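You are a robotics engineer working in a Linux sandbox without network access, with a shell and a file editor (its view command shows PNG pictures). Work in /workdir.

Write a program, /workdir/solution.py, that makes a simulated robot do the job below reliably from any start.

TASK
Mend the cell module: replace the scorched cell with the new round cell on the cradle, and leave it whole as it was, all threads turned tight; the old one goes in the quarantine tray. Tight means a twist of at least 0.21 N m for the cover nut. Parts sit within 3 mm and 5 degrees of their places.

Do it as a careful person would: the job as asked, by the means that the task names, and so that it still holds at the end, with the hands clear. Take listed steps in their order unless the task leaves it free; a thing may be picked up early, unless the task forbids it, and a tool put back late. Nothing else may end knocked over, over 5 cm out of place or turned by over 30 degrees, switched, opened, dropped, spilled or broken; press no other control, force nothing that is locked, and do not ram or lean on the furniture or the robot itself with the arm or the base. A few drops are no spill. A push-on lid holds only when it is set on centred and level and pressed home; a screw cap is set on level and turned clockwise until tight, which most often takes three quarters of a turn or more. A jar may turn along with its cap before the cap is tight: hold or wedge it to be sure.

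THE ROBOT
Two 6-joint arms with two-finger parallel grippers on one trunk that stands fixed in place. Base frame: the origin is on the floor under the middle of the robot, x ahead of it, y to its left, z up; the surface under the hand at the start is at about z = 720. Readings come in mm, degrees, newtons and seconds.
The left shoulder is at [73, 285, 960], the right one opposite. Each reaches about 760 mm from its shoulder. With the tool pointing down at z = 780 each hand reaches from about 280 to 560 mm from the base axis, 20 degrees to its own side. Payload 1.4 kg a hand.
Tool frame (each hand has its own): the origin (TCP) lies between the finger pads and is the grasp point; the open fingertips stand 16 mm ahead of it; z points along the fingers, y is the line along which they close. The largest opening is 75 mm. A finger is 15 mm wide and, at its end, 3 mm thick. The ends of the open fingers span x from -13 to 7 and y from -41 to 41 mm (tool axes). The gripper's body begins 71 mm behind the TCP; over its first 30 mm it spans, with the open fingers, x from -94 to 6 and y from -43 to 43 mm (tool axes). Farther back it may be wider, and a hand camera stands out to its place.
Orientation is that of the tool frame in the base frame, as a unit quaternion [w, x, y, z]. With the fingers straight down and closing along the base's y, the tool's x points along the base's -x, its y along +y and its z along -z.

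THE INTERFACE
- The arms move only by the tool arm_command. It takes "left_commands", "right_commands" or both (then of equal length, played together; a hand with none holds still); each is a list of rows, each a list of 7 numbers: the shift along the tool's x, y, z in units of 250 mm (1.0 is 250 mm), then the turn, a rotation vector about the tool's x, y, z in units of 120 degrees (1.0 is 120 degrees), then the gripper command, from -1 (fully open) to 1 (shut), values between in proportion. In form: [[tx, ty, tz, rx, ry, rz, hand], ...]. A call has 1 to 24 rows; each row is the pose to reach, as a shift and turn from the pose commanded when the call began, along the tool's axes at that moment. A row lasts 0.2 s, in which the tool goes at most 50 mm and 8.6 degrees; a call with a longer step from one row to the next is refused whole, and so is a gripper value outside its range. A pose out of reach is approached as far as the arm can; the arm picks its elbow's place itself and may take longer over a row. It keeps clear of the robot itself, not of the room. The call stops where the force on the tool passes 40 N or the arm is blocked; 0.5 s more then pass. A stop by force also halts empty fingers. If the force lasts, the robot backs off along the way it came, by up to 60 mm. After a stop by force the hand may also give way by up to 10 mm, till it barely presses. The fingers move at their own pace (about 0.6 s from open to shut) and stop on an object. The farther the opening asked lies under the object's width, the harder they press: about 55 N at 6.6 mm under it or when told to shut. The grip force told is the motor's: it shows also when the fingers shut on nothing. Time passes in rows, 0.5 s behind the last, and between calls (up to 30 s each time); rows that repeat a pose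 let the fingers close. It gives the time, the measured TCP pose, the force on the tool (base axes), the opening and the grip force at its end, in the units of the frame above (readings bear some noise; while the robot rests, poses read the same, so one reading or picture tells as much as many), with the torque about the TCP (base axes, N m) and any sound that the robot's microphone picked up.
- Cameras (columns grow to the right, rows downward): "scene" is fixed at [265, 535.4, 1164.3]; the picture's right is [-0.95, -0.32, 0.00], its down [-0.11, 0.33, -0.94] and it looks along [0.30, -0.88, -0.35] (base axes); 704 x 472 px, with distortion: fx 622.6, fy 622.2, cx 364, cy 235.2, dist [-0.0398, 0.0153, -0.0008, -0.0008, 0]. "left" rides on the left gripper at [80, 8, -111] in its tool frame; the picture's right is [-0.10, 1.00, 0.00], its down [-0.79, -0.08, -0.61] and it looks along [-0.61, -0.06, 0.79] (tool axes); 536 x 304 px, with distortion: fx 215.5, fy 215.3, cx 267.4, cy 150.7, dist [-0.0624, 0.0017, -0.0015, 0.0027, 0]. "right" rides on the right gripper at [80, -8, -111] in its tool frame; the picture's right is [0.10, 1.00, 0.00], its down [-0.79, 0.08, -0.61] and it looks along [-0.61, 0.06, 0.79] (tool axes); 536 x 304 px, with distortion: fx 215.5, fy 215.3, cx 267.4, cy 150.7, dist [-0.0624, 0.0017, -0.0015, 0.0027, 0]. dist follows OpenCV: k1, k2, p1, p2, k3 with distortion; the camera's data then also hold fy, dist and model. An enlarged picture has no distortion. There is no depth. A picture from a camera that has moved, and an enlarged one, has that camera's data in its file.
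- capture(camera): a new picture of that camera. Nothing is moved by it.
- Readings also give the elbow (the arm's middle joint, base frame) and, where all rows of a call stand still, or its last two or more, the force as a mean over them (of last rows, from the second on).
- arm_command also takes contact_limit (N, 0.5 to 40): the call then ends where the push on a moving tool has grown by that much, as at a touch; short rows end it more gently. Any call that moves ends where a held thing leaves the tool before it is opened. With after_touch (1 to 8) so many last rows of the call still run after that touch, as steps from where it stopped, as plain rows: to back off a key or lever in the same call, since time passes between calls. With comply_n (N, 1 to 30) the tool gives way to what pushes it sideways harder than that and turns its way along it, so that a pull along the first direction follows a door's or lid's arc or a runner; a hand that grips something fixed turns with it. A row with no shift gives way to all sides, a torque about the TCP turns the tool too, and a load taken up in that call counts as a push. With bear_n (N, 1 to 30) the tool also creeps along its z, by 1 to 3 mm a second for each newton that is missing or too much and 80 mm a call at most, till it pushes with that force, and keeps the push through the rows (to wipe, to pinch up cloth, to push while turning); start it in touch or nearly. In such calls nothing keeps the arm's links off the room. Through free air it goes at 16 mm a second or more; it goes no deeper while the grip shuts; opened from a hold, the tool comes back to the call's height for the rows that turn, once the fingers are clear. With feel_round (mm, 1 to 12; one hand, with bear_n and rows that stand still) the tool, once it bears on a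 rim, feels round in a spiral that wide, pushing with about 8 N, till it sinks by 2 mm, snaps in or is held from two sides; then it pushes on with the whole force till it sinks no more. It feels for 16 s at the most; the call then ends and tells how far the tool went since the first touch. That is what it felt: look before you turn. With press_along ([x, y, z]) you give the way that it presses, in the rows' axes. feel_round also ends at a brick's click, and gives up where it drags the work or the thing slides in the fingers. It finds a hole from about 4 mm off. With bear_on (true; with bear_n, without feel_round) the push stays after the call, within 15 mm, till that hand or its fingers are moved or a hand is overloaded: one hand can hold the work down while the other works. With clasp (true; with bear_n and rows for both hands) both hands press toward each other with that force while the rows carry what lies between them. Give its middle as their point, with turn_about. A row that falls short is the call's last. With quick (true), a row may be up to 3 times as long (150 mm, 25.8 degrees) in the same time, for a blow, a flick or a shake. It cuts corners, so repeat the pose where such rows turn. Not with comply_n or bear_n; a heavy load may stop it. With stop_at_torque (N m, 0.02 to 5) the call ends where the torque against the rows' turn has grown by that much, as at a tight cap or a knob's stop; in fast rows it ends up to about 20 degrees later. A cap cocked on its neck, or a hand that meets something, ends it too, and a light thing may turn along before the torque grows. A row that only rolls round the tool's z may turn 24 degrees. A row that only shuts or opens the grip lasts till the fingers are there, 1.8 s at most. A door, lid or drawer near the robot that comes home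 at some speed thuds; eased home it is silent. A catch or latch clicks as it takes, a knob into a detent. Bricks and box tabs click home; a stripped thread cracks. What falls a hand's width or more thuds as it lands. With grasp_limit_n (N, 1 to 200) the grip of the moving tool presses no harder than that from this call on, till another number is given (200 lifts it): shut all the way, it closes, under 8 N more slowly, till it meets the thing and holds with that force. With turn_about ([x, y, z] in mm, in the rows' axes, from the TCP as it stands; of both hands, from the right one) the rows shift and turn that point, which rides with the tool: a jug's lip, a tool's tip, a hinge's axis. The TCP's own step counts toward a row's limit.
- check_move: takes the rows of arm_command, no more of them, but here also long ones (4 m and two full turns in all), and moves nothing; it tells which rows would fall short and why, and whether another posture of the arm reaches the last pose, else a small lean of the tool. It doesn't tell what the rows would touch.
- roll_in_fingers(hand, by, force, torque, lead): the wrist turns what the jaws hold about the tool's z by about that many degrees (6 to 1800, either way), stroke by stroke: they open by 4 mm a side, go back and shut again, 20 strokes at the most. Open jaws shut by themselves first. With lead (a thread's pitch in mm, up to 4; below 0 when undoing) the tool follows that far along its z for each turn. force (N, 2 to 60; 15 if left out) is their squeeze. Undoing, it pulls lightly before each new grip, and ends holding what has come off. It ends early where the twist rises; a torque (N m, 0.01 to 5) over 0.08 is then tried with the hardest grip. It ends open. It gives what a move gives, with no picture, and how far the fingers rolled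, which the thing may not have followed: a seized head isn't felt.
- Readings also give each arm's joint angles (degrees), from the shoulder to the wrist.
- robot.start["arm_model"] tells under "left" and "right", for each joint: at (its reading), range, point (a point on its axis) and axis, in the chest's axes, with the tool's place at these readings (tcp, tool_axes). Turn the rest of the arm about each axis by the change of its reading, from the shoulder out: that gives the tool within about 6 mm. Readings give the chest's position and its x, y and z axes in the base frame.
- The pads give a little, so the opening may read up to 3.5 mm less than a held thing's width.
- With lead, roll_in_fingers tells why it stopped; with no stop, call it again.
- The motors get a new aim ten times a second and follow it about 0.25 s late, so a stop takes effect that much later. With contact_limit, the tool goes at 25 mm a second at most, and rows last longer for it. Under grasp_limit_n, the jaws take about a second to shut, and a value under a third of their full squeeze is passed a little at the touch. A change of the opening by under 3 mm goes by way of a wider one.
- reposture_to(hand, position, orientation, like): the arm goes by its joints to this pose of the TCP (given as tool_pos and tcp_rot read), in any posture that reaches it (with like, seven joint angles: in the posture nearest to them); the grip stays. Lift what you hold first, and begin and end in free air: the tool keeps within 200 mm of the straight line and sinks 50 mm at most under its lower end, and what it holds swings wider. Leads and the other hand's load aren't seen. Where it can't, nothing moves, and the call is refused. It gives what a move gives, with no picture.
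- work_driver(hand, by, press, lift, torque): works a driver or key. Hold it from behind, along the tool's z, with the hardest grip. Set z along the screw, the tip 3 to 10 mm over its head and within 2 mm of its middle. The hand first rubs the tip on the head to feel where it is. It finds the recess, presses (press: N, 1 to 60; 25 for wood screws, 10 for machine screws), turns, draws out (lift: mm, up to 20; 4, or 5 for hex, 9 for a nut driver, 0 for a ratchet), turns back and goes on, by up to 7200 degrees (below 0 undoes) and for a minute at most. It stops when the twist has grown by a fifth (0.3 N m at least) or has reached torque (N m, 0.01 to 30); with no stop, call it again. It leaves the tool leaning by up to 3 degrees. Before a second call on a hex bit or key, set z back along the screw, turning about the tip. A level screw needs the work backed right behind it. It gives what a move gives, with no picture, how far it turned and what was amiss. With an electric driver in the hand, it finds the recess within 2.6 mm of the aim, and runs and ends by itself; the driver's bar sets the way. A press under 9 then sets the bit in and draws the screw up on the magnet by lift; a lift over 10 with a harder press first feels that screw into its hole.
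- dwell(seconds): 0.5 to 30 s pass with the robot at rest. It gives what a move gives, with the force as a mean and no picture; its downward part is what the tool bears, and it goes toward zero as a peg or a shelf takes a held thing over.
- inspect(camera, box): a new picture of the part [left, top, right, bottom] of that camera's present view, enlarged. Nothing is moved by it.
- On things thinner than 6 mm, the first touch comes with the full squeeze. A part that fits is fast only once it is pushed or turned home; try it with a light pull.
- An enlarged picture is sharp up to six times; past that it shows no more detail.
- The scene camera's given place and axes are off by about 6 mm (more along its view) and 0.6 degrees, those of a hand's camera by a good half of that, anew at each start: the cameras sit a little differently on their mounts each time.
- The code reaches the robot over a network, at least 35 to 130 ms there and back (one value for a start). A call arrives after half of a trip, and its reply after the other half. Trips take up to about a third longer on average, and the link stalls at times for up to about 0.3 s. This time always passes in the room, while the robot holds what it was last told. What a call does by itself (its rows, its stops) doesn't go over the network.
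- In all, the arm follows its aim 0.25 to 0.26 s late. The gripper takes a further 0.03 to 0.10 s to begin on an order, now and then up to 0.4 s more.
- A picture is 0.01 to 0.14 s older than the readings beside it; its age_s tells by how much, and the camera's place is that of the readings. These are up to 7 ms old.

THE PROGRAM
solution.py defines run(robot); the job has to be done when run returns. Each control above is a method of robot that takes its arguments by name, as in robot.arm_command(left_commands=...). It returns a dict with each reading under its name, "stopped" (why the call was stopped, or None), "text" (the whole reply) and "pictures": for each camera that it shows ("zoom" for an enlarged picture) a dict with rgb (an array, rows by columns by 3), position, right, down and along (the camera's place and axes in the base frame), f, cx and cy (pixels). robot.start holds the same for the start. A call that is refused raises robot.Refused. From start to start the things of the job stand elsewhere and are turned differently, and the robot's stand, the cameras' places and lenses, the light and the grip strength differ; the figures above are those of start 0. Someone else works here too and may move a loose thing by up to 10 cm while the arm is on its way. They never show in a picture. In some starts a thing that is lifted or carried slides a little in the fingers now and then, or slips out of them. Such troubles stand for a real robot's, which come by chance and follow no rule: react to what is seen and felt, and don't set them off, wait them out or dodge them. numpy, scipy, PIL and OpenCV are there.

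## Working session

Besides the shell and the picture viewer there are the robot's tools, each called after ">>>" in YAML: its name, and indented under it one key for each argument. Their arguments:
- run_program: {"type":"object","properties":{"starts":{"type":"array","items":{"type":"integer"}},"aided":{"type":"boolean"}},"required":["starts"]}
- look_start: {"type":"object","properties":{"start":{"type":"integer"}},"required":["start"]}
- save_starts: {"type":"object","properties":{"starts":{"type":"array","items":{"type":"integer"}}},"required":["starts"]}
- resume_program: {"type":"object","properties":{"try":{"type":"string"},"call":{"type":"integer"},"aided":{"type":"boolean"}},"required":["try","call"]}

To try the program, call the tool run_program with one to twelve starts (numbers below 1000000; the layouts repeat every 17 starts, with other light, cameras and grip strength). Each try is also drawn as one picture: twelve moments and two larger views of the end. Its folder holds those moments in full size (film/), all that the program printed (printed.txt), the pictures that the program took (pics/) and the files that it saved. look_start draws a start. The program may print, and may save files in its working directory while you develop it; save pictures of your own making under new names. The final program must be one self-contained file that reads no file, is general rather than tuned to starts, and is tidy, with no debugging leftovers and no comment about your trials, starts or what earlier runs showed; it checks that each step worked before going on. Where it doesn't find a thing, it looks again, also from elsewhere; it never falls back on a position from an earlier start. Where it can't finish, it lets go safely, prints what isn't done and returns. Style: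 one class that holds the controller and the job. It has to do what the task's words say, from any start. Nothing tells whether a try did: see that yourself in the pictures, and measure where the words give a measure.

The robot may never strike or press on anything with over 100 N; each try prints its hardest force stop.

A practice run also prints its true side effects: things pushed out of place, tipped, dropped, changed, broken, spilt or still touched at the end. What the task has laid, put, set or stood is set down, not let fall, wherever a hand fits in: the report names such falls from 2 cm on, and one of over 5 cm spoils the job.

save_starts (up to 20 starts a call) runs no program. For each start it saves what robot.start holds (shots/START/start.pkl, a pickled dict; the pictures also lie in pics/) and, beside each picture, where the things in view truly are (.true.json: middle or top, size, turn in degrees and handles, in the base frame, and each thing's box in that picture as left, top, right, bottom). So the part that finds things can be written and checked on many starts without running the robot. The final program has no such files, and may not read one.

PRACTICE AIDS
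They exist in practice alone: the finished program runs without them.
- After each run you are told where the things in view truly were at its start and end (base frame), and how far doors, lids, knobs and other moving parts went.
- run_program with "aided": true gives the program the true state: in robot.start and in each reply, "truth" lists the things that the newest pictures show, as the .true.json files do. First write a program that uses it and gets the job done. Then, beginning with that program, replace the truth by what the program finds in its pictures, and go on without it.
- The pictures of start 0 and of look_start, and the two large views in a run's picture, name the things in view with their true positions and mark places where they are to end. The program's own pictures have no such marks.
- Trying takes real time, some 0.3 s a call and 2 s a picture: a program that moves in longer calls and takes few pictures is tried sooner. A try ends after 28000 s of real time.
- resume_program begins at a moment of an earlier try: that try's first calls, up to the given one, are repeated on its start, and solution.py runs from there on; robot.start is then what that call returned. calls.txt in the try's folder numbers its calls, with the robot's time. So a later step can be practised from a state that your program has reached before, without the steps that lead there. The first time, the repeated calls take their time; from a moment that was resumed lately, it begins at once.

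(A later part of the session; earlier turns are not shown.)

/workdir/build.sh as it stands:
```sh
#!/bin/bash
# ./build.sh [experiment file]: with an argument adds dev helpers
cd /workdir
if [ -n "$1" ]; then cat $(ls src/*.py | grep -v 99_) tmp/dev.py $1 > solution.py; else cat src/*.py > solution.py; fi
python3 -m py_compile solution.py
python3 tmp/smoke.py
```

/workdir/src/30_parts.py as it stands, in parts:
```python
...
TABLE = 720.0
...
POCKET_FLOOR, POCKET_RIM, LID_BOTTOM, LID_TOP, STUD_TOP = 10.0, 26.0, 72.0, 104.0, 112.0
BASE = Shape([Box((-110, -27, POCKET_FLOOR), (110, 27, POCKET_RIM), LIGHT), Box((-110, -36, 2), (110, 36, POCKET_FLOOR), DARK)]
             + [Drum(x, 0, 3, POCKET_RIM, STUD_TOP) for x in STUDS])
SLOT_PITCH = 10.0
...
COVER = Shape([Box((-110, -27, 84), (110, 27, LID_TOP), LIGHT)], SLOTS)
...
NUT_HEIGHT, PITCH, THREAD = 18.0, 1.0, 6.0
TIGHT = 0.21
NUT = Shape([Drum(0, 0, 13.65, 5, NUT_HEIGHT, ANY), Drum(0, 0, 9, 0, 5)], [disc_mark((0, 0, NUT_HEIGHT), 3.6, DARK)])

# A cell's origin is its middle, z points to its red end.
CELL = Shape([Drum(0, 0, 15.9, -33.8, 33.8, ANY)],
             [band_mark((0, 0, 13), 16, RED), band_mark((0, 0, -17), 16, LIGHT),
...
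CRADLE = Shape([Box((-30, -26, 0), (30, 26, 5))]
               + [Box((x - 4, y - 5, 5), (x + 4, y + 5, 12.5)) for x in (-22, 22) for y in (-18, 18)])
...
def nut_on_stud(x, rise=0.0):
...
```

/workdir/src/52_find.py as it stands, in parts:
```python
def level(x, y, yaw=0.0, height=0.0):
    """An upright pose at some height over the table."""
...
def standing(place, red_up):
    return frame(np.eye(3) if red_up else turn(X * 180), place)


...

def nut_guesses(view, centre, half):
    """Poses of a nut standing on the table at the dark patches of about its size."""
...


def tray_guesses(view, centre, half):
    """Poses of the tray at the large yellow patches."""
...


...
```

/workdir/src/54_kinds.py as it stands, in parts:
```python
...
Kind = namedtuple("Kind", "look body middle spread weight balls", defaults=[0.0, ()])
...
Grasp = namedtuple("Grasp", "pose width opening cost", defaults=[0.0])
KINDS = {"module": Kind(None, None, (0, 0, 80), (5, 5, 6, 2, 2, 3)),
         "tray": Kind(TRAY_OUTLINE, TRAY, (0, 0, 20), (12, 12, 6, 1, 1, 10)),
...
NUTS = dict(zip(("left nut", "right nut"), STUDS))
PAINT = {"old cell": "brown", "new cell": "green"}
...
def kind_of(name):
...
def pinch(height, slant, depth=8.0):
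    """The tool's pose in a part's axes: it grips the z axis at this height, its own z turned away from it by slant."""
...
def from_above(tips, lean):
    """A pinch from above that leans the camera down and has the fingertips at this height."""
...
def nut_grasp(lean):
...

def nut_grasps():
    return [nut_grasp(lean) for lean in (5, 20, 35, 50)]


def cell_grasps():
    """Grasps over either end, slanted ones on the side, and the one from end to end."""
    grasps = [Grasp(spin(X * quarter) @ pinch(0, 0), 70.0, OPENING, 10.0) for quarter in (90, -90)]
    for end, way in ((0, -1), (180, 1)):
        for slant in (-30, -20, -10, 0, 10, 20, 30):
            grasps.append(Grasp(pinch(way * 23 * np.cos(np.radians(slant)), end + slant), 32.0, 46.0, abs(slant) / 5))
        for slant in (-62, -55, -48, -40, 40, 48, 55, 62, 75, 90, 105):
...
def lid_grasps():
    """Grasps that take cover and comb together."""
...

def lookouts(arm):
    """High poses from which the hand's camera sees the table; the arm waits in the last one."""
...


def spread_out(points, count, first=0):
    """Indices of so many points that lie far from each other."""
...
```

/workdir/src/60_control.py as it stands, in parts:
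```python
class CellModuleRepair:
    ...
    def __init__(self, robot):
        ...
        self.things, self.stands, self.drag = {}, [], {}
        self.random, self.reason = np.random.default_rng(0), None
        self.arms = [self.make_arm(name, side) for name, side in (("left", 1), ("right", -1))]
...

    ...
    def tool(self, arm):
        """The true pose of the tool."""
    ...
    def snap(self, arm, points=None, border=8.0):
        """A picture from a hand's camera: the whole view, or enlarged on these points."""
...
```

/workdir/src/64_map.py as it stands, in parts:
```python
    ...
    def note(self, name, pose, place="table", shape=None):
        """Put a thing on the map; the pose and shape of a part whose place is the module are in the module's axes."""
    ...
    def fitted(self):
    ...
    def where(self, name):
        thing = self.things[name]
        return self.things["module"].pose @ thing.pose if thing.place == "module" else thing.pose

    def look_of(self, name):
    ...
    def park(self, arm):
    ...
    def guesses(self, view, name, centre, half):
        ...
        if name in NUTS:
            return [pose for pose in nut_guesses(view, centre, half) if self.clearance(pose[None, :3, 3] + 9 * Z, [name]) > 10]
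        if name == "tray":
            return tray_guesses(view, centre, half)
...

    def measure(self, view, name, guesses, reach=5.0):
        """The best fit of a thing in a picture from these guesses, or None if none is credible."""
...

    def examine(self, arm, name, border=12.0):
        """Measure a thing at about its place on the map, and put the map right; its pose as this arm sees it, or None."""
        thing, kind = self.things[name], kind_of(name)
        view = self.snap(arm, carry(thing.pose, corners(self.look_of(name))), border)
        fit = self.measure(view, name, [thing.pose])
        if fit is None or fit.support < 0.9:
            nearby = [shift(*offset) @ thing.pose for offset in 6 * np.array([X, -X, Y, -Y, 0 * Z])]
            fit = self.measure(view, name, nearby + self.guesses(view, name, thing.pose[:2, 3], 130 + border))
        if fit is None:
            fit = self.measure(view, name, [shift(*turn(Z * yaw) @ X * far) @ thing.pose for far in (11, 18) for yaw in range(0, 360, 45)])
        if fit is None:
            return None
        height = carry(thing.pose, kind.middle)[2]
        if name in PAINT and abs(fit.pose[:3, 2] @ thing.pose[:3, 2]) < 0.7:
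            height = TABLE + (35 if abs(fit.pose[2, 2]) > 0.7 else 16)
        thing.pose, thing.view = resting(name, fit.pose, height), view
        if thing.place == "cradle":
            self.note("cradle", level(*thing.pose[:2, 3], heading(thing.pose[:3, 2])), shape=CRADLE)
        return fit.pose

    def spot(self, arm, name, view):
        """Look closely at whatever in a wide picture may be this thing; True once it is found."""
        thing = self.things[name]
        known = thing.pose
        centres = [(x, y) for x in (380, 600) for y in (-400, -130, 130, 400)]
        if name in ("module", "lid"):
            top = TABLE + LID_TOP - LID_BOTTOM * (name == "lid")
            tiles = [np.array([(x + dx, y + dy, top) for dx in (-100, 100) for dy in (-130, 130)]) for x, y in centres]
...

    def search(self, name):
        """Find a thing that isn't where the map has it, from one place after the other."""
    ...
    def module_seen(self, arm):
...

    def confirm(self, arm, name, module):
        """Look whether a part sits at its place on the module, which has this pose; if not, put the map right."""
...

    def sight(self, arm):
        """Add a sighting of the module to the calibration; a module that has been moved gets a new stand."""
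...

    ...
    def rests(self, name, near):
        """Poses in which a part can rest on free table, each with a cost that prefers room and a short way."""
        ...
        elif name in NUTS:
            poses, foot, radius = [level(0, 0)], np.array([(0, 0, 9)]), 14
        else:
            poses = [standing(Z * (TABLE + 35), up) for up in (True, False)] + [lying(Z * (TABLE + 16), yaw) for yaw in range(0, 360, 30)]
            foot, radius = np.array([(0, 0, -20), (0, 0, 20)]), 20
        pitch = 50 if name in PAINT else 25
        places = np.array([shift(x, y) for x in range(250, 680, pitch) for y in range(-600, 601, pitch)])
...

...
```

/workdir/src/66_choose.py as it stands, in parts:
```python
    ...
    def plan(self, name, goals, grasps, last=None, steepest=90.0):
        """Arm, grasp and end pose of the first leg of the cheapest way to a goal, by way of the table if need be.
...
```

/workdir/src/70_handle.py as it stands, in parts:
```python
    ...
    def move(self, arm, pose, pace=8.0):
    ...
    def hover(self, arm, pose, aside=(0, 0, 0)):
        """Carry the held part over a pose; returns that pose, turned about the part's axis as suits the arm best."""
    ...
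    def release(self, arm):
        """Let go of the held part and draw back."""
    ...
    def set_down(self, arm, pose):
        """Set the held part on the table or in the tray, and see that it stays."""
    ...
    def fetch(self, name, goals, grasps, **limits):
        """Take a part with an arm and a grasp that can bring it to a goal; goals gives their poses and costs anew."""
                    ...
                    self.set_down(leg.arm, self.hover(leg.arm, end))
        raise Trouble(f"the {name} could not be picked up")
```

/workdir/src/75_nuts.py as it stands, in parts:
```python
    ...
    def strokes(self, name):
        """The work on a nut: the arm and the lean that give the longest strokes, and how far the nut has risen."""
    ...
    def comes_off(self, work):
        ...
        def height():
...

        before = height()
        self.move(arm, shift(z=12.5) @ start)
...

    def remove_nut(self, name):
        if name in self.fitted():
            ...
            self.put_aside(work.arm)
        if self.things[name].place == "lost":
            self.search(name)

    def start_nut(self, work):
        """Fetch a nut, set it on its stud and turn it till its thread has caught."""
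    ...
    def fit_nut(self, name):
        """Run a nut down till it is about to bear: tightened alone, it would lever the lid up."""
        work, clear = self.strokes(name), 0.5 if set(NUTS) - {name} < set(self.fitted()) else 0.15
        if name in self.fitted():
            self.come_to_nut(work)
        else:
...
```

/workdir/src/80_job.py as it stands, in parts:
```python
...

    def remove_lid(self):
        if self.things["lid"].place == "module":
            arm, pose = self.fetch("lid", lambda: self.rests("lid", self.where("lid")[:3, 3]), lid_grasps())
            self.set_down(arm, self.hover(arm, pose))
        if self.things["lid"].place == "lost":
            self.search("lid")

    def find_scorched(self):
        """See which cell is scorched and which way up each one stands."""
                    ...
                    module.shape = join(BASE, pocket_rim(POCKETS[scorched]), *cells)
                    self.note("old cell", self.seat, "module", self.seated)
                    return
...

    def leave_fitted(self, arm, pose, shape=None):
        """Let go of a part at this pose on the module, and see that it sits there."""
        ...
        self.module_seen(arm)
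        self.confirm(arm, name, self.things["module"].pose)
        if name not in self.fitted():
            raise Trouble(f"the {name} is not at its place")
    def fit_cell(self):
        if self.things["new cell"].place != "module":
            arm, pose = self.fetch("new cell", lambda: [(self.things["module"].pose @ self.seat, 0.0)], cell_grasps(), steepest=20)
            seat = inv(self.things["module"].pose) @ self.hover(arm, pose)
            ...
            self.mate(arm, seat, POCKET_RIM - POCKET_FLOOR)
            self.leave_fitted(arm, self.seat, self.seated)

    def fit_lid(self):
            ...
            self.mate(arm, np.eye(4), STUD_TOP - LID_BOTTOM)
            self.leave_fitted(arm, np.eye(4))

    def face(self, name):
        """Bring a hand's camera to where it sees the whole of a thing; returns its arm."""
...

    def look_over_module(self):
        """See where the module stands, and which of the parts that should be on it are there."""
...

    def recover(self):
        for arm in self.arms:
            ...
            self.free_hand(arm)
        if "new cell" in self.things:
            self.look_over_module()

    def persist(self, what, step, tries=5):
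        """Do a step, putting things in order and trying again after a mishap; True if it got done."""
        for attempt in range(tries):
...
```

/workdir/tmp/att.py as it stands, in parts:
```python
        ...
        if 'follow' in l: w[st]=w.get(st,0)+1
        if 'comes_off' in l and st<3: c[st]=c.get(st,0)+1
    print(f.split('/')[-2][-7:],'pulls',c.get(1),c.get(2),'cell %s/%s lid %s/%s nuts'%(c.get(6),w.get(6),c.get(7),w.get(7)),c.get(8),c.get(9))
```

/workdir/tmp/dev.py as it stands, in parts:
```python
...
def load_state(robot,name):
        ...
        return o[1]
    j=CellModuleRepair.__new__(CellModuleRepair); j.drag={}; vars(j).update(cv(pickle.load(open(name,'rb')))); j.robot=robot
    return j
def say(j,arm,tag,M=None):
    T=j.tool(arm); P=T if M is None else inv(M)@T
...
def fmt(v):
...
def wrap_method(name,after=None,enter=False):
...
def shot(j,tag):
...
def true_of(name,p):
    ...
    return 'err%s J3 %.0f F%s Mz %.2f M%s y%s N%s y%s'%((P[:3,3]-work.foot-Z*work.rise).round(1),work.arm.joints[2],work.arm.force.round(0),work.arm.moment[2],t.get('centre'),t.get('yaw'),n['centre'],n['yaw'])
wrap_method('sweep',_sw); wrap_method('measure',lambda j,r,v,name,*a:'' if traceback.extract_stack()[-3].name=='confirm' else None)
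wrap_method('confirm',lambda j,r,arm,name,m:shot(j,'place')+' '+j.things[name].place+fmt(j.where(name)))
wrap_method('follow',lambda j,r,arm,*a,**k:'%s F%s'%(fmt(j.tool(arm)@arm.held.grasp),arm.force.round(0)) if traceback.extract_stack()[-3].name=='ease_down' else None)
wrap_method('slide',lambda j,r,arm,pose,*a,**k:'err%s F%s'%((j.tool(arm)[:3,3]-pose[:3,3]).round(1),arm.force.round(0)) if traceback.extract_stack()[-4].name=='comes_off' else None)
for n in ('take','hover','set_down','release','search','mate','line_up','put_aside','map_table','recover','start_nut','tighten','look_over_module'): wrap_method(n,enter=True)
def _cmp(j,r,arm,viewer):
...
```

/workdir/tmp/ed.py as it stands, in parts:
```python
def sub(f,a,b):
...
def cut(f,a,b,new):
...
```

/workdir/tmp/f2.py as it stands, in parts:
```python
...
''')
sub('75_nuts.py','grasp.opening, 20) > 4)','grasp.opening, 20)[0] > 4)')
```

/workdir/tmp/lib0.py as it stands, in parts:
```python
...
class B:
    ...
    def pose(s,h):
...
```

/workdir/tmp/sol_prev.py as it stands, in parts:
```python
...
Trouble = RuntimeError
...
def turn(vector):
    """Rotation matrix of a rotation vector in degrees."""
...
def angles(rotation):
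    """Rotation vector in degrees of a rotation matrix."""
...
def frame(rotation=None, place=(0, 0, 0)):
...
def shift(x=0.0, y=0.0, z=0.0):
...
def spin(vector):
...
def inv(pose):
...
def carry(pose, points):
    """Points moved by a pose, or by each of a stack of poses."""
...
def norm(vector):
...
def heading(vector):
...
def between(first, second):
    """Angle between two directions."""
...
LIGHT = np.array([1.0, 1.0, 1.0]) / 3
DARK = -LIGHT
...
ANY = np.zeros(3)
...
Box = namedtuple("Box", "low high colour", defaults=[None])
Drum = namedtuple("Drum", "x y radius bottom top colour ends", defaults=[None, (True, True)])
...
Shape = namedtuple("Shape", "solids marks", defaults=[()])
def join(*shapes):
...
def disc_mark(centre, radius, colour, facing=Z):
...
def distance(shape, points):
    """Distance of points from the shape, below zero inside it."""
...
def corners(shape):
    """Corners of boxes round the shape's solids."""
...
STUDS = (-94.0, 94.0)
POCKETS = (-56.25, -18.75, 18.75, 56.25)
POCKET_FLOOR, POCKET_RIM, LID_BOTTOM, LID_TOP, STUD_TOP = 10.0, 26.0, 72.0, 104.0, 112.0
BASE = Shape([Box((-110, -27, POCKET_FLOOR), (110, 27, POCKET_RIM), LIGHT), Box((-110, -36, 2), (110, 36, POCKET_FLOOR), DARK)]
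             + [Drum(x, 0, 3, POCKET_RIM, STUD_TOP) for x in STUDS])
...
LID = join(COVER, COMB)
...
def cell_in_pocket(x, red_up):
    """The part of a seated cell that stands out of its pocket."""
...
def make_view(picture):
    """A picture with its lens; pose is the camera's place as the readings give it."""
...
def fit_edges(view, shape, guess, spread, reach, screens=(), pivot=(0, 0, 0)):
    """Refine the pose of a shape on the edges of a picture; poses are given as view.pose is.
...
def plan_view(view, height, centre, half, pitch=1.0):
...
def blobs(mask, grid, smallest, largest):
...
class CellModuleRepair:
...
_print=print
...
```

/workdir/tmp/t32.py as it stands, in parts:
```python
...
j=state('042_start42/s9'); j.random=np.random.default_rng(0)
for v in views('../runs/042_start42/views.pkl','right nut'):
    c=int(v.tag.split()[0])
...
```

```bash
cd /workdir/tmp && cat > a.py <<'E'
from t import *
import re
out=[]
for f in sorted(glob.glob('/workdir/runs/04[12]_start*/log.txt')):
    L=open(f).read().split('\n')
    for i,l in enumerate(L):
        if 'slide' in l and '8.0 =' in l:
            rise=12.5+float(re.search(r'err\[(.*?)\]',l).group(1).split()[2]); c=int(l.split()[0])
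            res=next(m for m in L[i:] if 'comes_off' in m)
            if 'examine' in L[i+1] and rise<9.8: out.append((f,c,rise,res))
for f,c,rise,res in out:
    V={int(v.tag.split()[0]):v for v in views(f.replace('log.txt','views.pkl'),'module')}
    a,b=V.get(c-1),V.get(c+1)
    if a is None or b is None: continue
    d=[]
    for x in STUDS:
        pa,pb=(carry(v.k['pose'],(x,0,LID_TOP)) for v in (a,b)); d.append((norm(pa-carry(a.read_pose,(0,0,0))),pb[2]-pa[2]))
    print(f.split('/')[-2],c,'rise %.1f gain %.1f'%(rise,rise-min(d)[1]),res.split('comes_off')[1][:45])
# start 52
for n in (260,262):
    v=make_view(load('/workdir/runs/045_start52/pics/%d_zoom.png'%n)); v.hulls=[]
    best=None
    for dx in (-10,-5,0,5,10):
      for dz in (-15,-8,0,8,15):
        for yaw in(-4,0,4):
          f=fit_edges(v,join(BASE,LID,*(cell_in_pocket(x,True) for x in POCKETS)),level(528+dx,-125,-72+yaw,dz),(5,5,6,2,2,3),5,(),(0,0,80))
          if best is None or f.count>best.count: best=f
    print(n,best.support,best.count,carry(best.pose,(94,0,104)),v.pose[:3,3])
E
python3 a.py
```

```text
041_start18 131 rise 7.3 gain 6.9  w(R 30 -44..106 r6.25) = True  (3)
041_start26 194 rise 8.9 gain 8.8  w(R 8 -84..131 r6.57) = True  (3)
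041_start28 583 rise 6.3 gain 0.2  w(L 42 -100..40 r5.64) = False  (4)
041_start29 539 rise 4.6 gain -0.6  w(R 7 -71..144 r5.40) = False  (4)
041_start30 200 rise 9.7 gain 8.8  w(R 36 -42..108 r6.25) = True  (3)
042_start31 116 rise 8.9 gain 9.0  w(L 8 -135..80 r6.57) = True  (3)
042_start35 142 rise 6.4 gain 6.7  w(R 30 -43..107 r6.25) = True  (3)
042_start40 116 rise 8.9 gain 8.8  w(L 18 -79..81 r6.22) = True  (3)
042_start40 252 rise 5.5 gain -0.4  w(L 24 -90..50 r5.92) = False  (4)
042_start40 539 rise 6.0 gain -0.2  w(L 15 -84..86 r5.61) = False  (4)
042_start41 747 rise 5.6 gain 4.7  w(L 36 -72..58 r5.67) = False  (4)
042_start42 232 rise 7.5 gain 7.3  w(R 48 -35..95 r6.14) = True  (3)
042_start49 109 rise 9.6 gain 9.8  w(L 8 -127..88 r6.57) = True  (3)
042_start49 198 rise 4.6 gain -0.3  w(R 42 -41..99 r5.83) = False  (4)
042_start49 529 rise 5.9 gain 0.4  w(R 31 -35..95 r5.68) = False  (4)
260 0.6749049429657795 355 [ 556.47 -216.94  825.07] [ 568.5 -344.9  908.4]
262 0.6840077071290944 355 [ 556.17 -214.39  826.32] [ 566.9 -342.5  914.7]
```

```bash
cd /workdir && cp -r src old/src_045 && cat tmp/ed.py && grep -n "standing(\|lying(\|resting(" src/*.py | cut -c1-170 && sed -n 1,58p src/50_vision.py | grep -n "def " 
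```

```text
def sub(f,a,b):
    f='/workdir/src/'+f if '/' not in f else f
    s=open(f).read(); assert s.count(a)==1,(f,s.count(a),a); open(f,'w').write(s.replace(a,b))
def cut(f,a,b,new):
    f='/workdir/src/'+f; s=open(f).read(); i=s.index(a); j=s.index(b,i) if b else len(s); open(f,'w').write(s[:i]+new+s[j:])
src/52_find.py:43:def lying(place, yaw):
src/52_find.py:48:def standing(place, red_up):
src/52_find.py:58:        for pose in [lying((0, 0, 16), yaw) for yaw in range(0, 360, 15)] + [standing((0, 0, 35), up) for up in (True, False)]:
src/54_kinds.py:69:def resting(name, pose, height):
src/54_kinds.py:74:        return standing(place, pose[2, 2] > 0) if abs(pose[2, 2]) > 0.7 else lying(place, heading(pose[:3, 2]))
src/64_map.py:86:        thing.pose, thing.view = resting(name, fit.pose, height), view
src/64_map.py:106:            thing.pose = resting(name, guess, carry(guess, kind_of(name).middle)[2] if name in PAINT else
src/64_map.py:158:            self.note(name, resting(name, fit.pose, carry(fit.pose, kind.middle)[2]))
src/64_map.py:218:            self.note("tray", resting("tray", max(filter(None, fits), key=lambda fit: fit.count * fit.support).pose, TABLE + 20))
src/64_map.py:238:            poses = [standing(Z * (TABLE + 35), up) for up in (True, False)] + [lying(Z * (TABLE + 16), yaw) for yaw in range(0, 360, 30)]
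src/70_handle.py:112:        self.things[name].pose = resting(name, self.things[name].pose, carry(pose, kind_of(name).middle)[2])
src/80_job.py:28:                    self.seat, self.seated = standing(seats[scorched, :3, 3], red_up[scorched]), cells.pop(scorched)
src/80_job.py:36:        return ([(tray @ standing((x, y, TRAY_FLOOR + 35), red_up), np.hypot(x, 2 * y) / 15)
src/80_job.py:38:                + [(tray @ lying((0, y, TRAY_FLOOR + 16), yaw), 5.0) for y in (-10, 0, 10) for yaw in (0, 180)])
src/80_job.py:165:            self.things[held.name].pose = resting(held.name, start @ held.grasp, TABLE + 16)
5:def make_view(picture):
16:def project(view, points):
28:def in_sight(view, points, border=2.0):
40:def colours(view, pixels):
46:def unscreened(points, eye, screens, margin=0.5):
54:def match_edges(view, shape, pose, screens, millimetres):
```

```bash
cd /workdir/tmp && cat > p1.py <<'E'
from ed import *
# parts
sub('30_parts.py','''BASE = Shape([Box((-110, -27, POCKET_FLOOR), (110, 27, POCKET_RIM), LIGHT), Box((-110, -36, 2), (110, 36, POCKET_FLOOR), DARK)]
             + [Drum''','''BASE = Shape([Box((-110, -27, POCKET_FLOOR), (110, 27, POCKET_RIM), LIGHT), Box((-110, -36, 2), (110, 36, POCKET_FLOOR), DARK),
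              Box((-100, -27, 0), (100, 27, 2))] + [Drum''')
sub('30_parts.py','''NUT = Shape([Drum(0, 0, 13.65, 5, NUT_HEIGHT, ANY), Drum(0, 0, 9, 0, 5)], [disc_mark((0, 0, NUT_HEIGHT), 3.6, DARK)])''',
'''NUT = Shape([Drum(0, 0, 13.65, 5, NUT_HEIGHT, ANY), Drum(0, 0, 9, 0, 5)],
            [disc_mark((0, 0, NUT_HEIGHT), 3.6, DARK), disc_mark((0, 0, 0), 9, ANY, -Z)])''')
sub('30_parts.py','CELL = Shape([Drum(0, 0, 15.9, -33.8, 33.8, ANY)],','CELL = Shape([Drum(0, 0, 15.9, -33.8, 33.8, ANY), Drum(0, 0, 6, -35, 35)],')
sub('52_find.py','turn(X * 180), place)','turn(Y * 180), place)')
cut('52_find.py','def nut_guesses','def tray_guesses','''def nut_guesses(view, centre, half, lid=None):
    """Poses of a nut at the dark patches of about its size: on the table, or on the lid if its pose is given."""
    floor = 0.0 if lid is None else LID_TOP
    rgb, shown, grid = plan_view(view, TABLE + floor + 14, centre, half, 1.5)
    if lid is not None:
        shown &= distance(COVER, carry(inv(lid), grid)) < 15
    grey = rgb.max(2)
    ground = cv2.morphologyEx(grey, cv2.MORPH_CLOSE, np.ones((35, 35), np.uint8))
    dark = (grey < (0.72 if lid is None else 0.5) * ground) & shown
    patches = blobs(cv2.morphologyEx(dark.astype(np.uint8), cv2.MORPH_OPEN, np.ones((5, 5), np.uint8)), grid, 130, 1500)
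    smears = [NUT_HEIGHT * norm(patch.middle[:2] - view.pose[:2, 3]) / (view.pose[2, 3] - TABLE - floor) for patch in patches]
    return [level(*patch.middle[:2], height=floor) for patch, smear in zip(patches, smears) if patch.length < max(50, 35 + smear)]


''')
sub('54_kinds.py','"module": Kind(None, None,','"module": Kind(None, BASE,')
sub('54_kinds.py','''def nut_grasps():
    return [nut_grasp(lean) for lean in (5, 20, 35, 50)]
''','''def nut_grasps():
    return [nut_grasp(lean) for lean in (5, 20, 35, 50)]


def righting_grasps():
    """Grasps with which a nut that has toppled can be turned over, a quarter turn at a time."""
    poses = [from_above(6.5, lean) for lean in (-32, 5, 25, 46, 60, -46)] + [pinch(11.5, slant) for slant in (70, 90, 110, -70, -90, -110)]
    poses += [shift(z=NUT_HEIGHT) @ spin(Y * 180) @ from_above(4, lean) for lean in (-30, 5, 25, 45)]
    return [Grasp(pose, 27.3, 42.0) for pose in poses]
''')
cut('54_kinds.py','def resting','def lookouts','''def floor_of(name, pose):
    """The height of the lowest point of a thing in this pose."""
    return min(carry(pose, corners(Shape([solid])))[:, 2].min() if isinstance(solid, Box) else
               carry(pose, [(solid.x, solid.y, solid.bottom), (solid.x, solid.y, solid.top)])[:, 2].min()
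               - solid.radius * norm(pose[2, :2]) for solid in kind_of(name).body.solids)


def resting(name, pose, floor=TABLE):
    """The pose at rest on a floor of this height that is nearest to a measured one; a round part may lean on something."""
    rotation, middle = turn(Z * heading(pose[:3, 0])), kind_of(name).middle
    if name in PAINT or name in NUTS:
        tilt = between(pose[:3, 2], Z)
        tilt = tilt if 22 < tilt % 90 < 68 else 90 * round(tilt / 90)
        rotation = turn(Z * heading(pose[:3, 2]) * (0 < tilt < 180)) @ turn(Y * tilt)
    pose = frame(rotation, carry(pose, middle) - rotation @ middle)
    return shift(z=floor - floor_of(name, pose)) @ pose


def tumbled(name, pose, tilts):
    """A round part at the same spot, tilted in all directions by each of these angles."""
    middle, floor = kind_of(name).middle, floor_of(name, pose)
    turns = [turn(Z * yaw) @ turn(Y * tilt) for tilt in tilts for yaw in range(0, 360, 30 if tilt % 180 else 360)]
    poses = [frame(rotation, carry(pose, middle) - rotation @ middle) for rotation in turns]
    return [shift(z=floor - floor_of(name, pose)) @ pose for pose in poses]


''')
sub('64_map.py','''            return [pose for pose in nut_guesses(view, centre, half) if self.clearance(pose[None, :3, 3] + 9 * Z, [name]) > 10]
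''','''            poses = nut_guesses(view, centre, half)
            if "lid" in self.fitted():
                poses += nut_guesses(view, self.where("lid")[:2, 3], 130, self.where("lid"))
            return [pose for pose in poses if self.clearance(pose[None, :3, 3] + 20 * Z, [name]) > 10]
''')
cut('64_map.py','    def examine','    def spot','''    def examine(self, arm, name, border=12.0):
        """Measure a thing at about its place on the map, and put the map right; its pose as this arm sees it, or None."""
        thing = self.things[name]
        view = self.snap(arm, carry(thing.pose, corners(self.look_of(name))), border)
        fit = self.measure(view, name, [thing.pose])
        if fit is None or fit.support < 0.9 or thing.place == "lost":
            spots = [thing.pose] + self.guesses(view, name, thing.pose[:2, 3], 130 + border)
            guesses = spots + [shift(*offset) @ thing.pose for offset in 6 * np.array([X, -X, Y, -Y])]
            fit = self.measure(view, name, guesses)
            if fit is None or (name in NUTS and thing.place == "lost"):
                guesses += [shift(*turn(Z * yaw) @ X * far) @ thing.pose for far in (11, 18) for yaw in range(0, 360, 45)]
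                guesses += [pose for spot in spots[:4] if name in NUTS for pose in tumbled(name, spot, (0, 45, 90, 180))]
                fit = self.measure(view, name, guesses)
        if fit is None:
            return None
        thing.pose, thing.view = self.settled(name, fit.pose, floor_of(name, thing.pose)), view
        if thing.place == "cradle":
            self.note("cradle", level(*thing.pose[:2, 3], heading(thing.pose[:3, 2])), shape=CRADLE)
        return fit.pose

    @staticmethod
    def settled(name, pose, floor=TABLE):
        """The pose at rest of a thing seen in this pose: on this floor, the table or the lid, or else on whatever bears it."""
        seen = max(TABLE, floor_of(name, pose)) if kind_of(name).weight else TABLE
        return resting(name, pose, next((height for height in (floor, TABLE, TABLE + LID_TOP) if abs(height - seen) < 14), seen))

''')
sub('64_map.py','''            thing.pose = resting(name, guess, carry(guess, kind_of(name).middle)[2] if name in PAINT else
                                 TABLE + kind_of(name).middle[2] - LID_BOTTOM * (name == "lid"))
''','''            thing.pose = resting(name, guess, TABLE if name in ("module", "lid") else floor_of(name, guess))
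''')
sub('64_map.py','''        thing = self.things[name]
        around = thing.pose[:3, 3] * (1, 1, 0)''','''        if self.fell_home(name):
            return
        thing = self.things[name]
        thing.place = "cradle" if thing.place == "cradle" else "lost"
        around = thing.pose[:3, 3] * (1, 1, 0)''')
cut('64_map.py','    def confirm','    def sight','''    def stations(self, name):
        """Bring the hands' cameras to one place after the other from which they see the whole of a thing; yields the arm."""
        pose = self.where(name)
        for arm in sorted(self.arms, key=lambda arm: norm(arm.root - pose[:3, 3])):
            close = self.viewpoints(arm, carry(pose, corners(self.look_of(name))), 2500, 110, 260)
            for index in spread_out(close, 3, np.abs(close - arm.joints).sum(1).argmin()) if len(close) else ():
                self.park(self.other(arm))
                if self.route(arm, close[index]) is not None:
                    self.travel(arm, close[index])
                    yield arm

    def face(self, name):
        """Bring a hand's camera to where it sees the whole of a thing; returns its arm."""
        for arm in self.stations(name):
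            return arm
        raise Trouble(f"no camera can be brought to the {name}")

    def glance(self, arm, name):
        """The pose of a part that should be at its place on the module and how far it is off that, or None and infinity."""
        expected, kind = self.where(name), kind_of(name)
        view = self.snap(arm, carry(expected, corners(kind.look)), 20)
        fit = self.measure(view, name, [shift(z=rise) @ expected for rise in (0, -3, 3, 8, 16) + (28, 40) * (name == "lid")])
        if fit is None or between(fit.pose[:3, 2], expected[:3, 2]) > 15:
            return None, np.inf
        return fit.pose, norm(carry(fit.pose, kind.middle) - carry(expected, kind.middle))

    def confirm(self, name, arm=None):
        """Look, from better places too, whether a part sits at its place on the module; if not, put the map right."""
        if arm and self.glance(arm, name)[1] < 7:
            return
        for arm in self.stations(name):
            if name != "lid":
                self.examine(arm, "module")
            pose, off = self.glance(arm, name)
            if off < 7:
                return
            if pose is not None:
                return self.note(name, self.settled(name, pose))
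        self.note(name, self.where(name), "lost")

    def seat_of(self, name):
        """Pose and shape, in the module's axes, of a part that is just set on its place; None if it has none."""
        if name in NUTS:
            return shift(NUTS[name], 0, LID_TOP + THREAD), nut_on_stud(NUTS[name])
        return (np.eye(4), LID) if name == "lid" else self.pocket if name in PAINT else None

    def fell_home(self, name):
        """Whether a part that was lost near its place on the module is seen there or close by."""
        last, seat = self.things[name].pose, self.seat_of(name)
        if seat is None or norm((self.things["module"].pose @ seat[0] - last)[:2, 3]) > 60:
            return False
        self.note(name, seat[0], "module", seat[1])
        self.confirm(name)
        return self.things[name].place != "lost"

''')
sub('64_map.py','.pose, TABLE + 20))','.pose))')
sub('64_map.py','''            poses, foot, radius = [level(0, 0)], np.array([(0, 0, 9)]), 14
''','''            poses = tumbled(name, level(0, 0), (0,) if self.where(name)[2, 2] > 0.9 else (0, 14, 76, 90, 104))
            foot, radius = np.array([(0, 0, 9)]), 14
''')
sub('64_map.py','pitch = 50 if name in PAINT else 25','pitch = 25 if len(poses) < 10 else 50')
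sub('60_control.py','self.random, self.reason = np.random.default_rng(0), None','self.random, self.reason, self.pocket = np.random.default_rng(0), None, None')
sub('70_handle.py','carry(pose, kind_of(name).middle)[2])\n        if self.examine','floor_of(name, pose))\n        if self.examine')
sub('70_handle.py','''        raise Trouble(f"the {name} could not be picked up")
''','''        raise Trouble(f"the {name} could not be picked up")

    def lay_aside(self, name, grasps):
        """Take a part and set it upright on the table."""
        arm, pose = self.fetch(name, lambda: [rest for rest in self.rests(name, self.where(name)[:3, 3]) if rest[0][2, 2] > 0.9], grasps)
        self.set_down(arm, self.hover(arm, pose))
''')
cut('75_nuts.py','        before = height()','    def remove_nut','''        before, pull = height(), min(19.0, 12.5 + 12 * max(0.0, work.rise - THREAD))
        for more in (0, 5, 10):
            self.move(arm, shift(z=pull + more) @ start)
            gain = height() - before if self.tool(arm)[2, 3] - start[2, 3] > 3.3 else 0.0
            if gain > 7:
                return True
            if gain < 2.2:
                break
        self.move(arm, start, 5)
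        return False

    def stand_up(self, name):
        """See to it that a loose nut stands upright on the table."""
        for _ in range(4):
            pose = self.where(name)
            if pose[2, 2] > 0.9 and pose[2, 3] < TABLE + 10:
                return
            self.lay_aside(name, righting_grasps())
        raise Trouble(f"the {name} cannot be stood up")

''')
sub('75_nuts.py','''        if self.things[name].place == "lost":
            self.search(name)

    def start_nut''','''        self.stand_up(name)

    def start_nut''')
sub('75_nuts.py','''        work, clear = self.strokes(name), 0.5 if''','''        if name not in self.fitted() or self.things[name].pose[2, 3] >= LID_TOP + THREAD:
            self.remove_nut(name)
        work, clear = self.strokes(name), 0.5 if''')
sub('75_nuts.py','''        """Run a nut down till it is about to bear: tightened alone, it would lever the lid up."""''',
'''        """Run a nut down till it is about to bear: tightened alone, it would lever the lid up.

        One that is on its stud but may not have caught is taken off first.
        """''')
cut('80_job.py','    def remove_lid','    def find_scorched','''    def remove_lid(self):
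        if self.things["lid"].place == "module" or floor_of("lid", self.where("lid")) > TABLE + 10:
            self.lay_aside("lid", lid_grasps())

''')
sub('80_job.py','''                    self.seat, self.seated = standing(seats[scorched, :3, 3], red_up[scorched]), cells.pop(scorched)
''','''                    self.pocket = standing(seats[scorched, :3, 3], red_up[scorched]), cells.pop(scorched)
''')
sub('80_job.py','self.note("old cell", self.seat, "module", self.seated)','self.note("old cell", self.pocket[0], "module", self.pocket[1])')
sub('80_job.py','self.things["module"].pose @ self.seat, 0.0','self.things["module"].pose @ self.pocket[0], 0.0')
sub('80_job.py','self.leave_fitted(arm, self.seat, self.seated)','self.leave_fitted(arm)')
sub('80_job.py','self.leave_fitted(arm, np.eye(4))','self.leave_fitted(arm)')
cut('80_job.py','    def leave_fitted','        if name not in self.fitted()','''    def leave_fitted(self, arm):
        """Let go of a part at its place on the module, and see that it sits there."""
        name = arm.held.name
        pose, shape = self.seat_of(name)
        self.release(arm)
        self.note(name, pose, "module", shape)
        self.module_seen(arm)
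        self.confirm(name, arm)
''')
cut('80_job.py','    def face','    def look_over_module','')
sub('80_job.py','self.confirm(arm, name, self.things["module"].pose)','self.confirm(name, arm)')
sub('80_job.py','resting(held.name, start @ held.grasp, TABLE + 16)','resting(held.name, start @ held.grasp)')
sub('80_job.py','''        if "new cell" in self.things:
            self.look_over_module()
''','''        if "new cell" in self.things:
            self.find_lost()
            self.look_over_module()
            self.find_lost()
''')
sub('80_job.py','''    def recover(self):''','''    def find_lost(self):
        for name in [name for name, thing in self.things.items() if thing.place == "lost"]:
            self.search(name)

    def recover(self):''')
E
python3 p1.py && cd .. && grep -n "self.seat\b\|self.seated" src/*.py; ./build.sh
```

```text
smoke ok at reposture_to
```

```bash
cd /workdir/tmp && cat > p2.py <<'E'
from ed import *
sub('64_map.py','''        thing.place = "cradle" if thing.place == "cradle" else "lost"
''','''        thing.place = "lost" if name in NUTS else thing.place
''')
sub('64_map.py','return self.note(name, self.settled(name, pose))','return self.note(name, self.settled(name, pose), "lost" if name in NUTS else "table")')
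sub('64_map.py','spread_out(close, 3, np.abs','spread_out(close, 2, np.abs')
sub('70_handle.py','''            if self.things[name].place == "lost":
                self.search(name)
            leg =''','''            leg =''')
D='/workdir/tmp/dev.py'
sub(D,"j.robot=robot\n    return j","j.robot=robot\n    if not hasattr(j,'pocket'): j.pocket=(j.seat,j.seated) if hasattr(j,'seat') else None\n    return j")
sub(D,"wrap_method('measure',lambda j,r,v,name,*a:'' if traceback.extract_stack()[-3].name=='confirm' else None)","")
sub(D,"wrap_method('confirm',lambda j,r,arm,name,m:shot(j,'place')+' '+j.things[name].place+fmt(j.where(name)))",
"wrap_method('glance',lambda j,r,arm,name:shot(j,'place')+' '+true_of(name,carry(j.where(name),kind_of(name).middle)))\nwrap_method('confirm',lambda j,r,name,*a:j.things[name].place+fmt(j.where(name)))")
sub(D,"'tighten','look_over_module'","'tighten','look_over_module','lay_aside'")
E
python3 p2.py; grep -n "===== [23]" ../runs/042_start3[2345]/log.txt; grep -n "set_down>" ../runs/042_start3[2345]/log.txt | head -3
cat > a.py <<'E'
from t import *
import time
for run in ('042_start32','042_start34','042_start36','042_start40'):
    j=state(run+'/s2'); j.pocket=None; name='left nut'; P0=j.things[name].pose
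    print(run,P0[:3,3])
    for P in tumbled(name,P0,(180,))+tumbled(name,P0,(90,))[::2]+tumbled(name,P0,(45,))[::6]:
        j.things[name].pose=P; t=time.time()
        try:
            r=j.plan(name,[x for x in j.rests(name,P[:3,3]) if x[0][2,2]>.9],righting_grasps())
            print('  tilt %.0f yaw %.0f'%(between(P[:3,2],Z),heading(P[:3,2])),r.arm.name,'legs',len(r.legs),'end',r.end[:3,3],'tilt %.0f'%between(r.end[:3,2],Z),'%.1fs'%(time.time()-t))
        except Trouble as e: print('  ',e,'%.1fs'%(time.time()-t))
E
cd .. && ./build.sh && cd tmp && python3 a.py
```

```text
../runs/042_start32/log.txt:95:129 320s  ===== 2 taking the right nut off
../runs/042_start32/log.txt:183:236 644s  ===== 3 taking the lid off
../runs/042_start33/log.txt:96:137 331s  ===== 2 taking the right nut off
../runs/042_start33/log.txt:180:227 547s  ===== 3 taking the lid off
../runs/042_start34/log.txt:103:128 323s  ===== 2 taking the right nut off
../runs/042_start34/log.txt:169:199 473s  ===== 3 taking the lid off
../runs/042_start35/log.txt:112:157 436s  ===== 2 taking the right nut off
../runs/042_start35/log.txt:194:263 707s  ===== 3 taking the lid off
../runs/042_start32/log.txt:90:120 308s   set_down> L <475.0 250.0 720.0 h-20.0 z(0.00 -0.00)>
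../runs/042_start32/log.txt:178:226 632s   set_down> R <400.0 -50.0 720.0 h-20.0 z(-0.00 -0.00)>
../runs/042_start32/log.txt:195:253 674s  set_down> L <575.0 375.0 648.0 h-10.8 z(-0.00 -0.00)>
smoke ok at reposture_to
042_start32 [475.8  248.87 720.  ]
  tilt 180 yaw 0 left legs 3 end [394.66 -40.76 737.6 ] tilt 104 3.9s
  tilt 90 yaw 0 left legs 2 end [444.66 240.76 732.03] tilt 76 3.1s
  tilt 90 yaw 60 left legs 1 end [447.7  248.67 722.18] tilt 14 2.2s
  tilt 90 yaw 120 left legs 1 end [497.7  248.67 722.18] tilt 14 2.2s
  tilt 90 yaw 180 left legs 1 end [500.   252.66 722.18] tilt 14 2.1s
  tilt 90 yaw -120 left legs 2 end [455.34 259.24 732.03] tilt 76 3.2s
  tilt 90 yaw -60 left legs 2 end [444.66 240.76 732.03] tilt 76 2.7s
  tilt 45 yaw 0 left legs 1 end [450.   252.66 722.18] tilt 14 2.1s
  tilt 45 yaw 180 left legs 1 end [500.   252.66 722.18] tilt 14 2.0s
042_start34 [425.35 -73.62 720.  ]
  tilt 180 yaw 0 right legs 3 end [ 444.66 -459.24  737.6 ] tilt 104 2.7s
  tilt 90 yaw 0 right legs 2 end [ 405.34 -440.76  732.03] tilt 76 2.1s
  tilt 90 yaw 60 left legs 1 end [401.33 -97.7  722.18] tilt 14 1.8s
  tilt 90 yaw 120 right legs 1 end [397.7  -98.67 722.18] tilt 14 1.7s
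  tilt 90 yaw 180 right legs 1 end [398.67 -97.7  722.18] tilt 14 1.7s
  tilt 90 yaw -120 right legs 1 end [398.67 -97.7  722.18] tilt 14 1.8s
  tilt 90 yaw -60 right legs 2 end [ 444.66 -459.24  732.03] tilt 76 2.5s
  tilt 45 yaw 0 left legs 1 end [401.33 -97.7  722.18] tilt 14 1.8s
  tilt 45 yaw 180 right legs 1 end [398.67 -97.7  722.18] tilt 14 1.8s
042_start36 [ 423.9  -201.43  720.  ]
  tilt 180 yaw 0 right legs 3 end [ 390.76 -555.34  737.6 ] tilt 104 3.4s
  tilt 90 yaw 0 right legs 2 end [ 400.   -539.33  732.03] tilt 76 2.2s
  tilt 90 yaw 60 right legs 2 end [ 455.34 -540.76  732.03] tilt 76 2.1s
  tilt 90 yaw 120 right legs 1 end [ 497.7  -148.67  722.18] tilt 14 1.7s
  tilt 90 yaw 180 right legs 1 end [ 351.33 -152.3   722.18] tilt 14 1.9s
  tilt 90 yaw -120 right legs 1 end [ 351.33 -152.3   722.18] tilt 14 1.8s
  tilt 90 yaw -60 right legs 2 end [ 409.24 -544.66  732.03] tilt 76 2.3s
  tilt 45 yaw 0 right legs 1 end [ 497.7  -148.67  722.18] tilt 14 1.8s
  tilt 45 yaw 180 right legs 1 end [ 498.67 -147.7   722.18] tilt 14 1.9s
042_start40 [523.5  423.48 720.  ]
  tilt 180 yaw 0 left legs 3 end [ 444.66 -190.76  737.6 ] tilt 104 2.4s
  tilt 90 yaw 0 left legs 2 end [459.53 -44.5  733.65] tilt 90 2.3s
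  tilt 90 yaw 60 left legs 2 end [459.53 -44.5  733.65] tilt 90 2.1s
  tilt 90 yaw 120 left legs 1 end [548.67 497.7  722.18] tilt 14 1.6s
  tilt 90 yaw 180 left legs 1 end [550.   497.34 722.18] tilt 14 1.4s
  tilt 90 yaw -120 left legs 1 end [550.   497.34 722.18] tilt 14 1.4s
  tilt 90 yaw -60 left legs 2 end [459.53   5.5  733.65] tilt 90 2.3s
  tilt 45 yaw 0 left legs 1 end [498.67 497.7  722.18] tilt 14 1.6s
  tilt 45 yaw 180 left legs 1 end [498.67 502.3  722.18] tilt 14 1.5s
```

```bash
cd /workdir && cat > tmp/e3.py <<'E'
def forget(j,name):
    j.things[name].place='lost'; j.things[name].pose=resting(name,shift(20,15)@level(*j.where(name)[:2,3]))
    j.park(j.arms[0]); j.park(j.arms[1]); j.search(name); L('FOUND',fmt(j.where(name)),true_of(name,j.where(name)[:3,3]))
def topple(j,name,tilt):
    P=j.where(name)
    goals=[(shift(x,y)@p,np.hypot(x,y)/50) for p in tumbled(name,level(*P[:2,3]),(tilt,)) for x,y in((0,0),(-30,0),(0,40),(0,-40))]
    arm,pose=j.fetch(name,lambda:goals,righting_grasps()); j.set_down(arm,j.hover(arm,pose))
def run(robot):
    j=load_state(robot,'/workdir/runs/042_start34/s2.pkl'); ST.j=j; ST.calls=128; name='left nut'
    j.call('dwell',seconds=0.5)
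    for a in j.arms: j.anchor(a)
    try:
        topple(j,name,76); forget(j,name)
        topple(j,name,166); forget(j,name)
        j.stand_up(name)
    except Exception: L(traceback.format_exc())
    j.calls=ST.calls; save_state(j,'s2b.pkl'); _print(ST.calls)
E
./build.sh tmp/e3.py
```

```text
smoke ok at dwell
```

>>> resume_program:
  try: "042_start34"
  call: 128
  aided: true

```text
start 34: the program ran to its end; ended at 618 s after 207 calls; force stops 0; side effects: none; picture: runs/046_start34/film.png
truly, at the start (base frame, mm): module base middle [480.0, -216.0, 776.0], turned -123.0 degrees; round cell middle [511.0, -168.0, 765.0], turned -123.0 degrees; round cell middle [470.0, -231.0, 765.0], turned -123.0 degrees; round cell middle [450.0, -263.0, 765.0], turned -123.0 degrees; round cell middle [631.0, -333.0, 741.0], turned 16.0 degrees; cell comb middle [480.0, -216.0, 798.0], turned -123.0 degrees; module cover middle [480.0, -216.0, 814.0], turned -123.0 degrees; cover nut middle [531.0, -137.0, 833.0], turned -123.0 degrees; cover nut middle [429.0, -295.0, 833.0], turned -123.0 degrees; scorched cell middle [490.0, -200.0, 765.0], turned -123.0 degrees; bin top [590.0, -23.0, 724.0], turned -162.0 degrees; quarantine tray middle [590.0, -23.0, 737.0], turned -162.0 degrees
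truly, at the end (base frame, mm): module base middle [480.0, -215.0, 776.0], turned -123.0 degrees; round cell middle [511.0, -168.0, 765.0], turned -123.0 degrees; round cell middle [470.0, -231.0, 765.0], turned -123.0 degrees; round cell middle [449.0, -263.0, 765.0], turned -124.0 degrees; cell comb middle [480.0, -216.0, 799.0], turned -123.0 degrees; module cover middle [480.0, -216.0, 815.0], turned -123.0 degrees; cover nut middle [400.0, -89.0, 733.0], turned 152.0 degrees; cover nut middle [429.0, -294.0, 833.0], turned -123.0 degrees; scorched cell middle [490.0, -200.0, 765.0], turned -123.0 degrees; bin top [590.0, -23.0, 724.0], turned -162.0 degrees; quarantine tray middle [590.0, -23.0, 737.0], turned -162.0 degrees; cradle middle [631.0, -333.0, 726.0], turned -74.0 degrees; leaflet middle [835.0, -116.0, 853.0], turned -85.0 degrees
335
```

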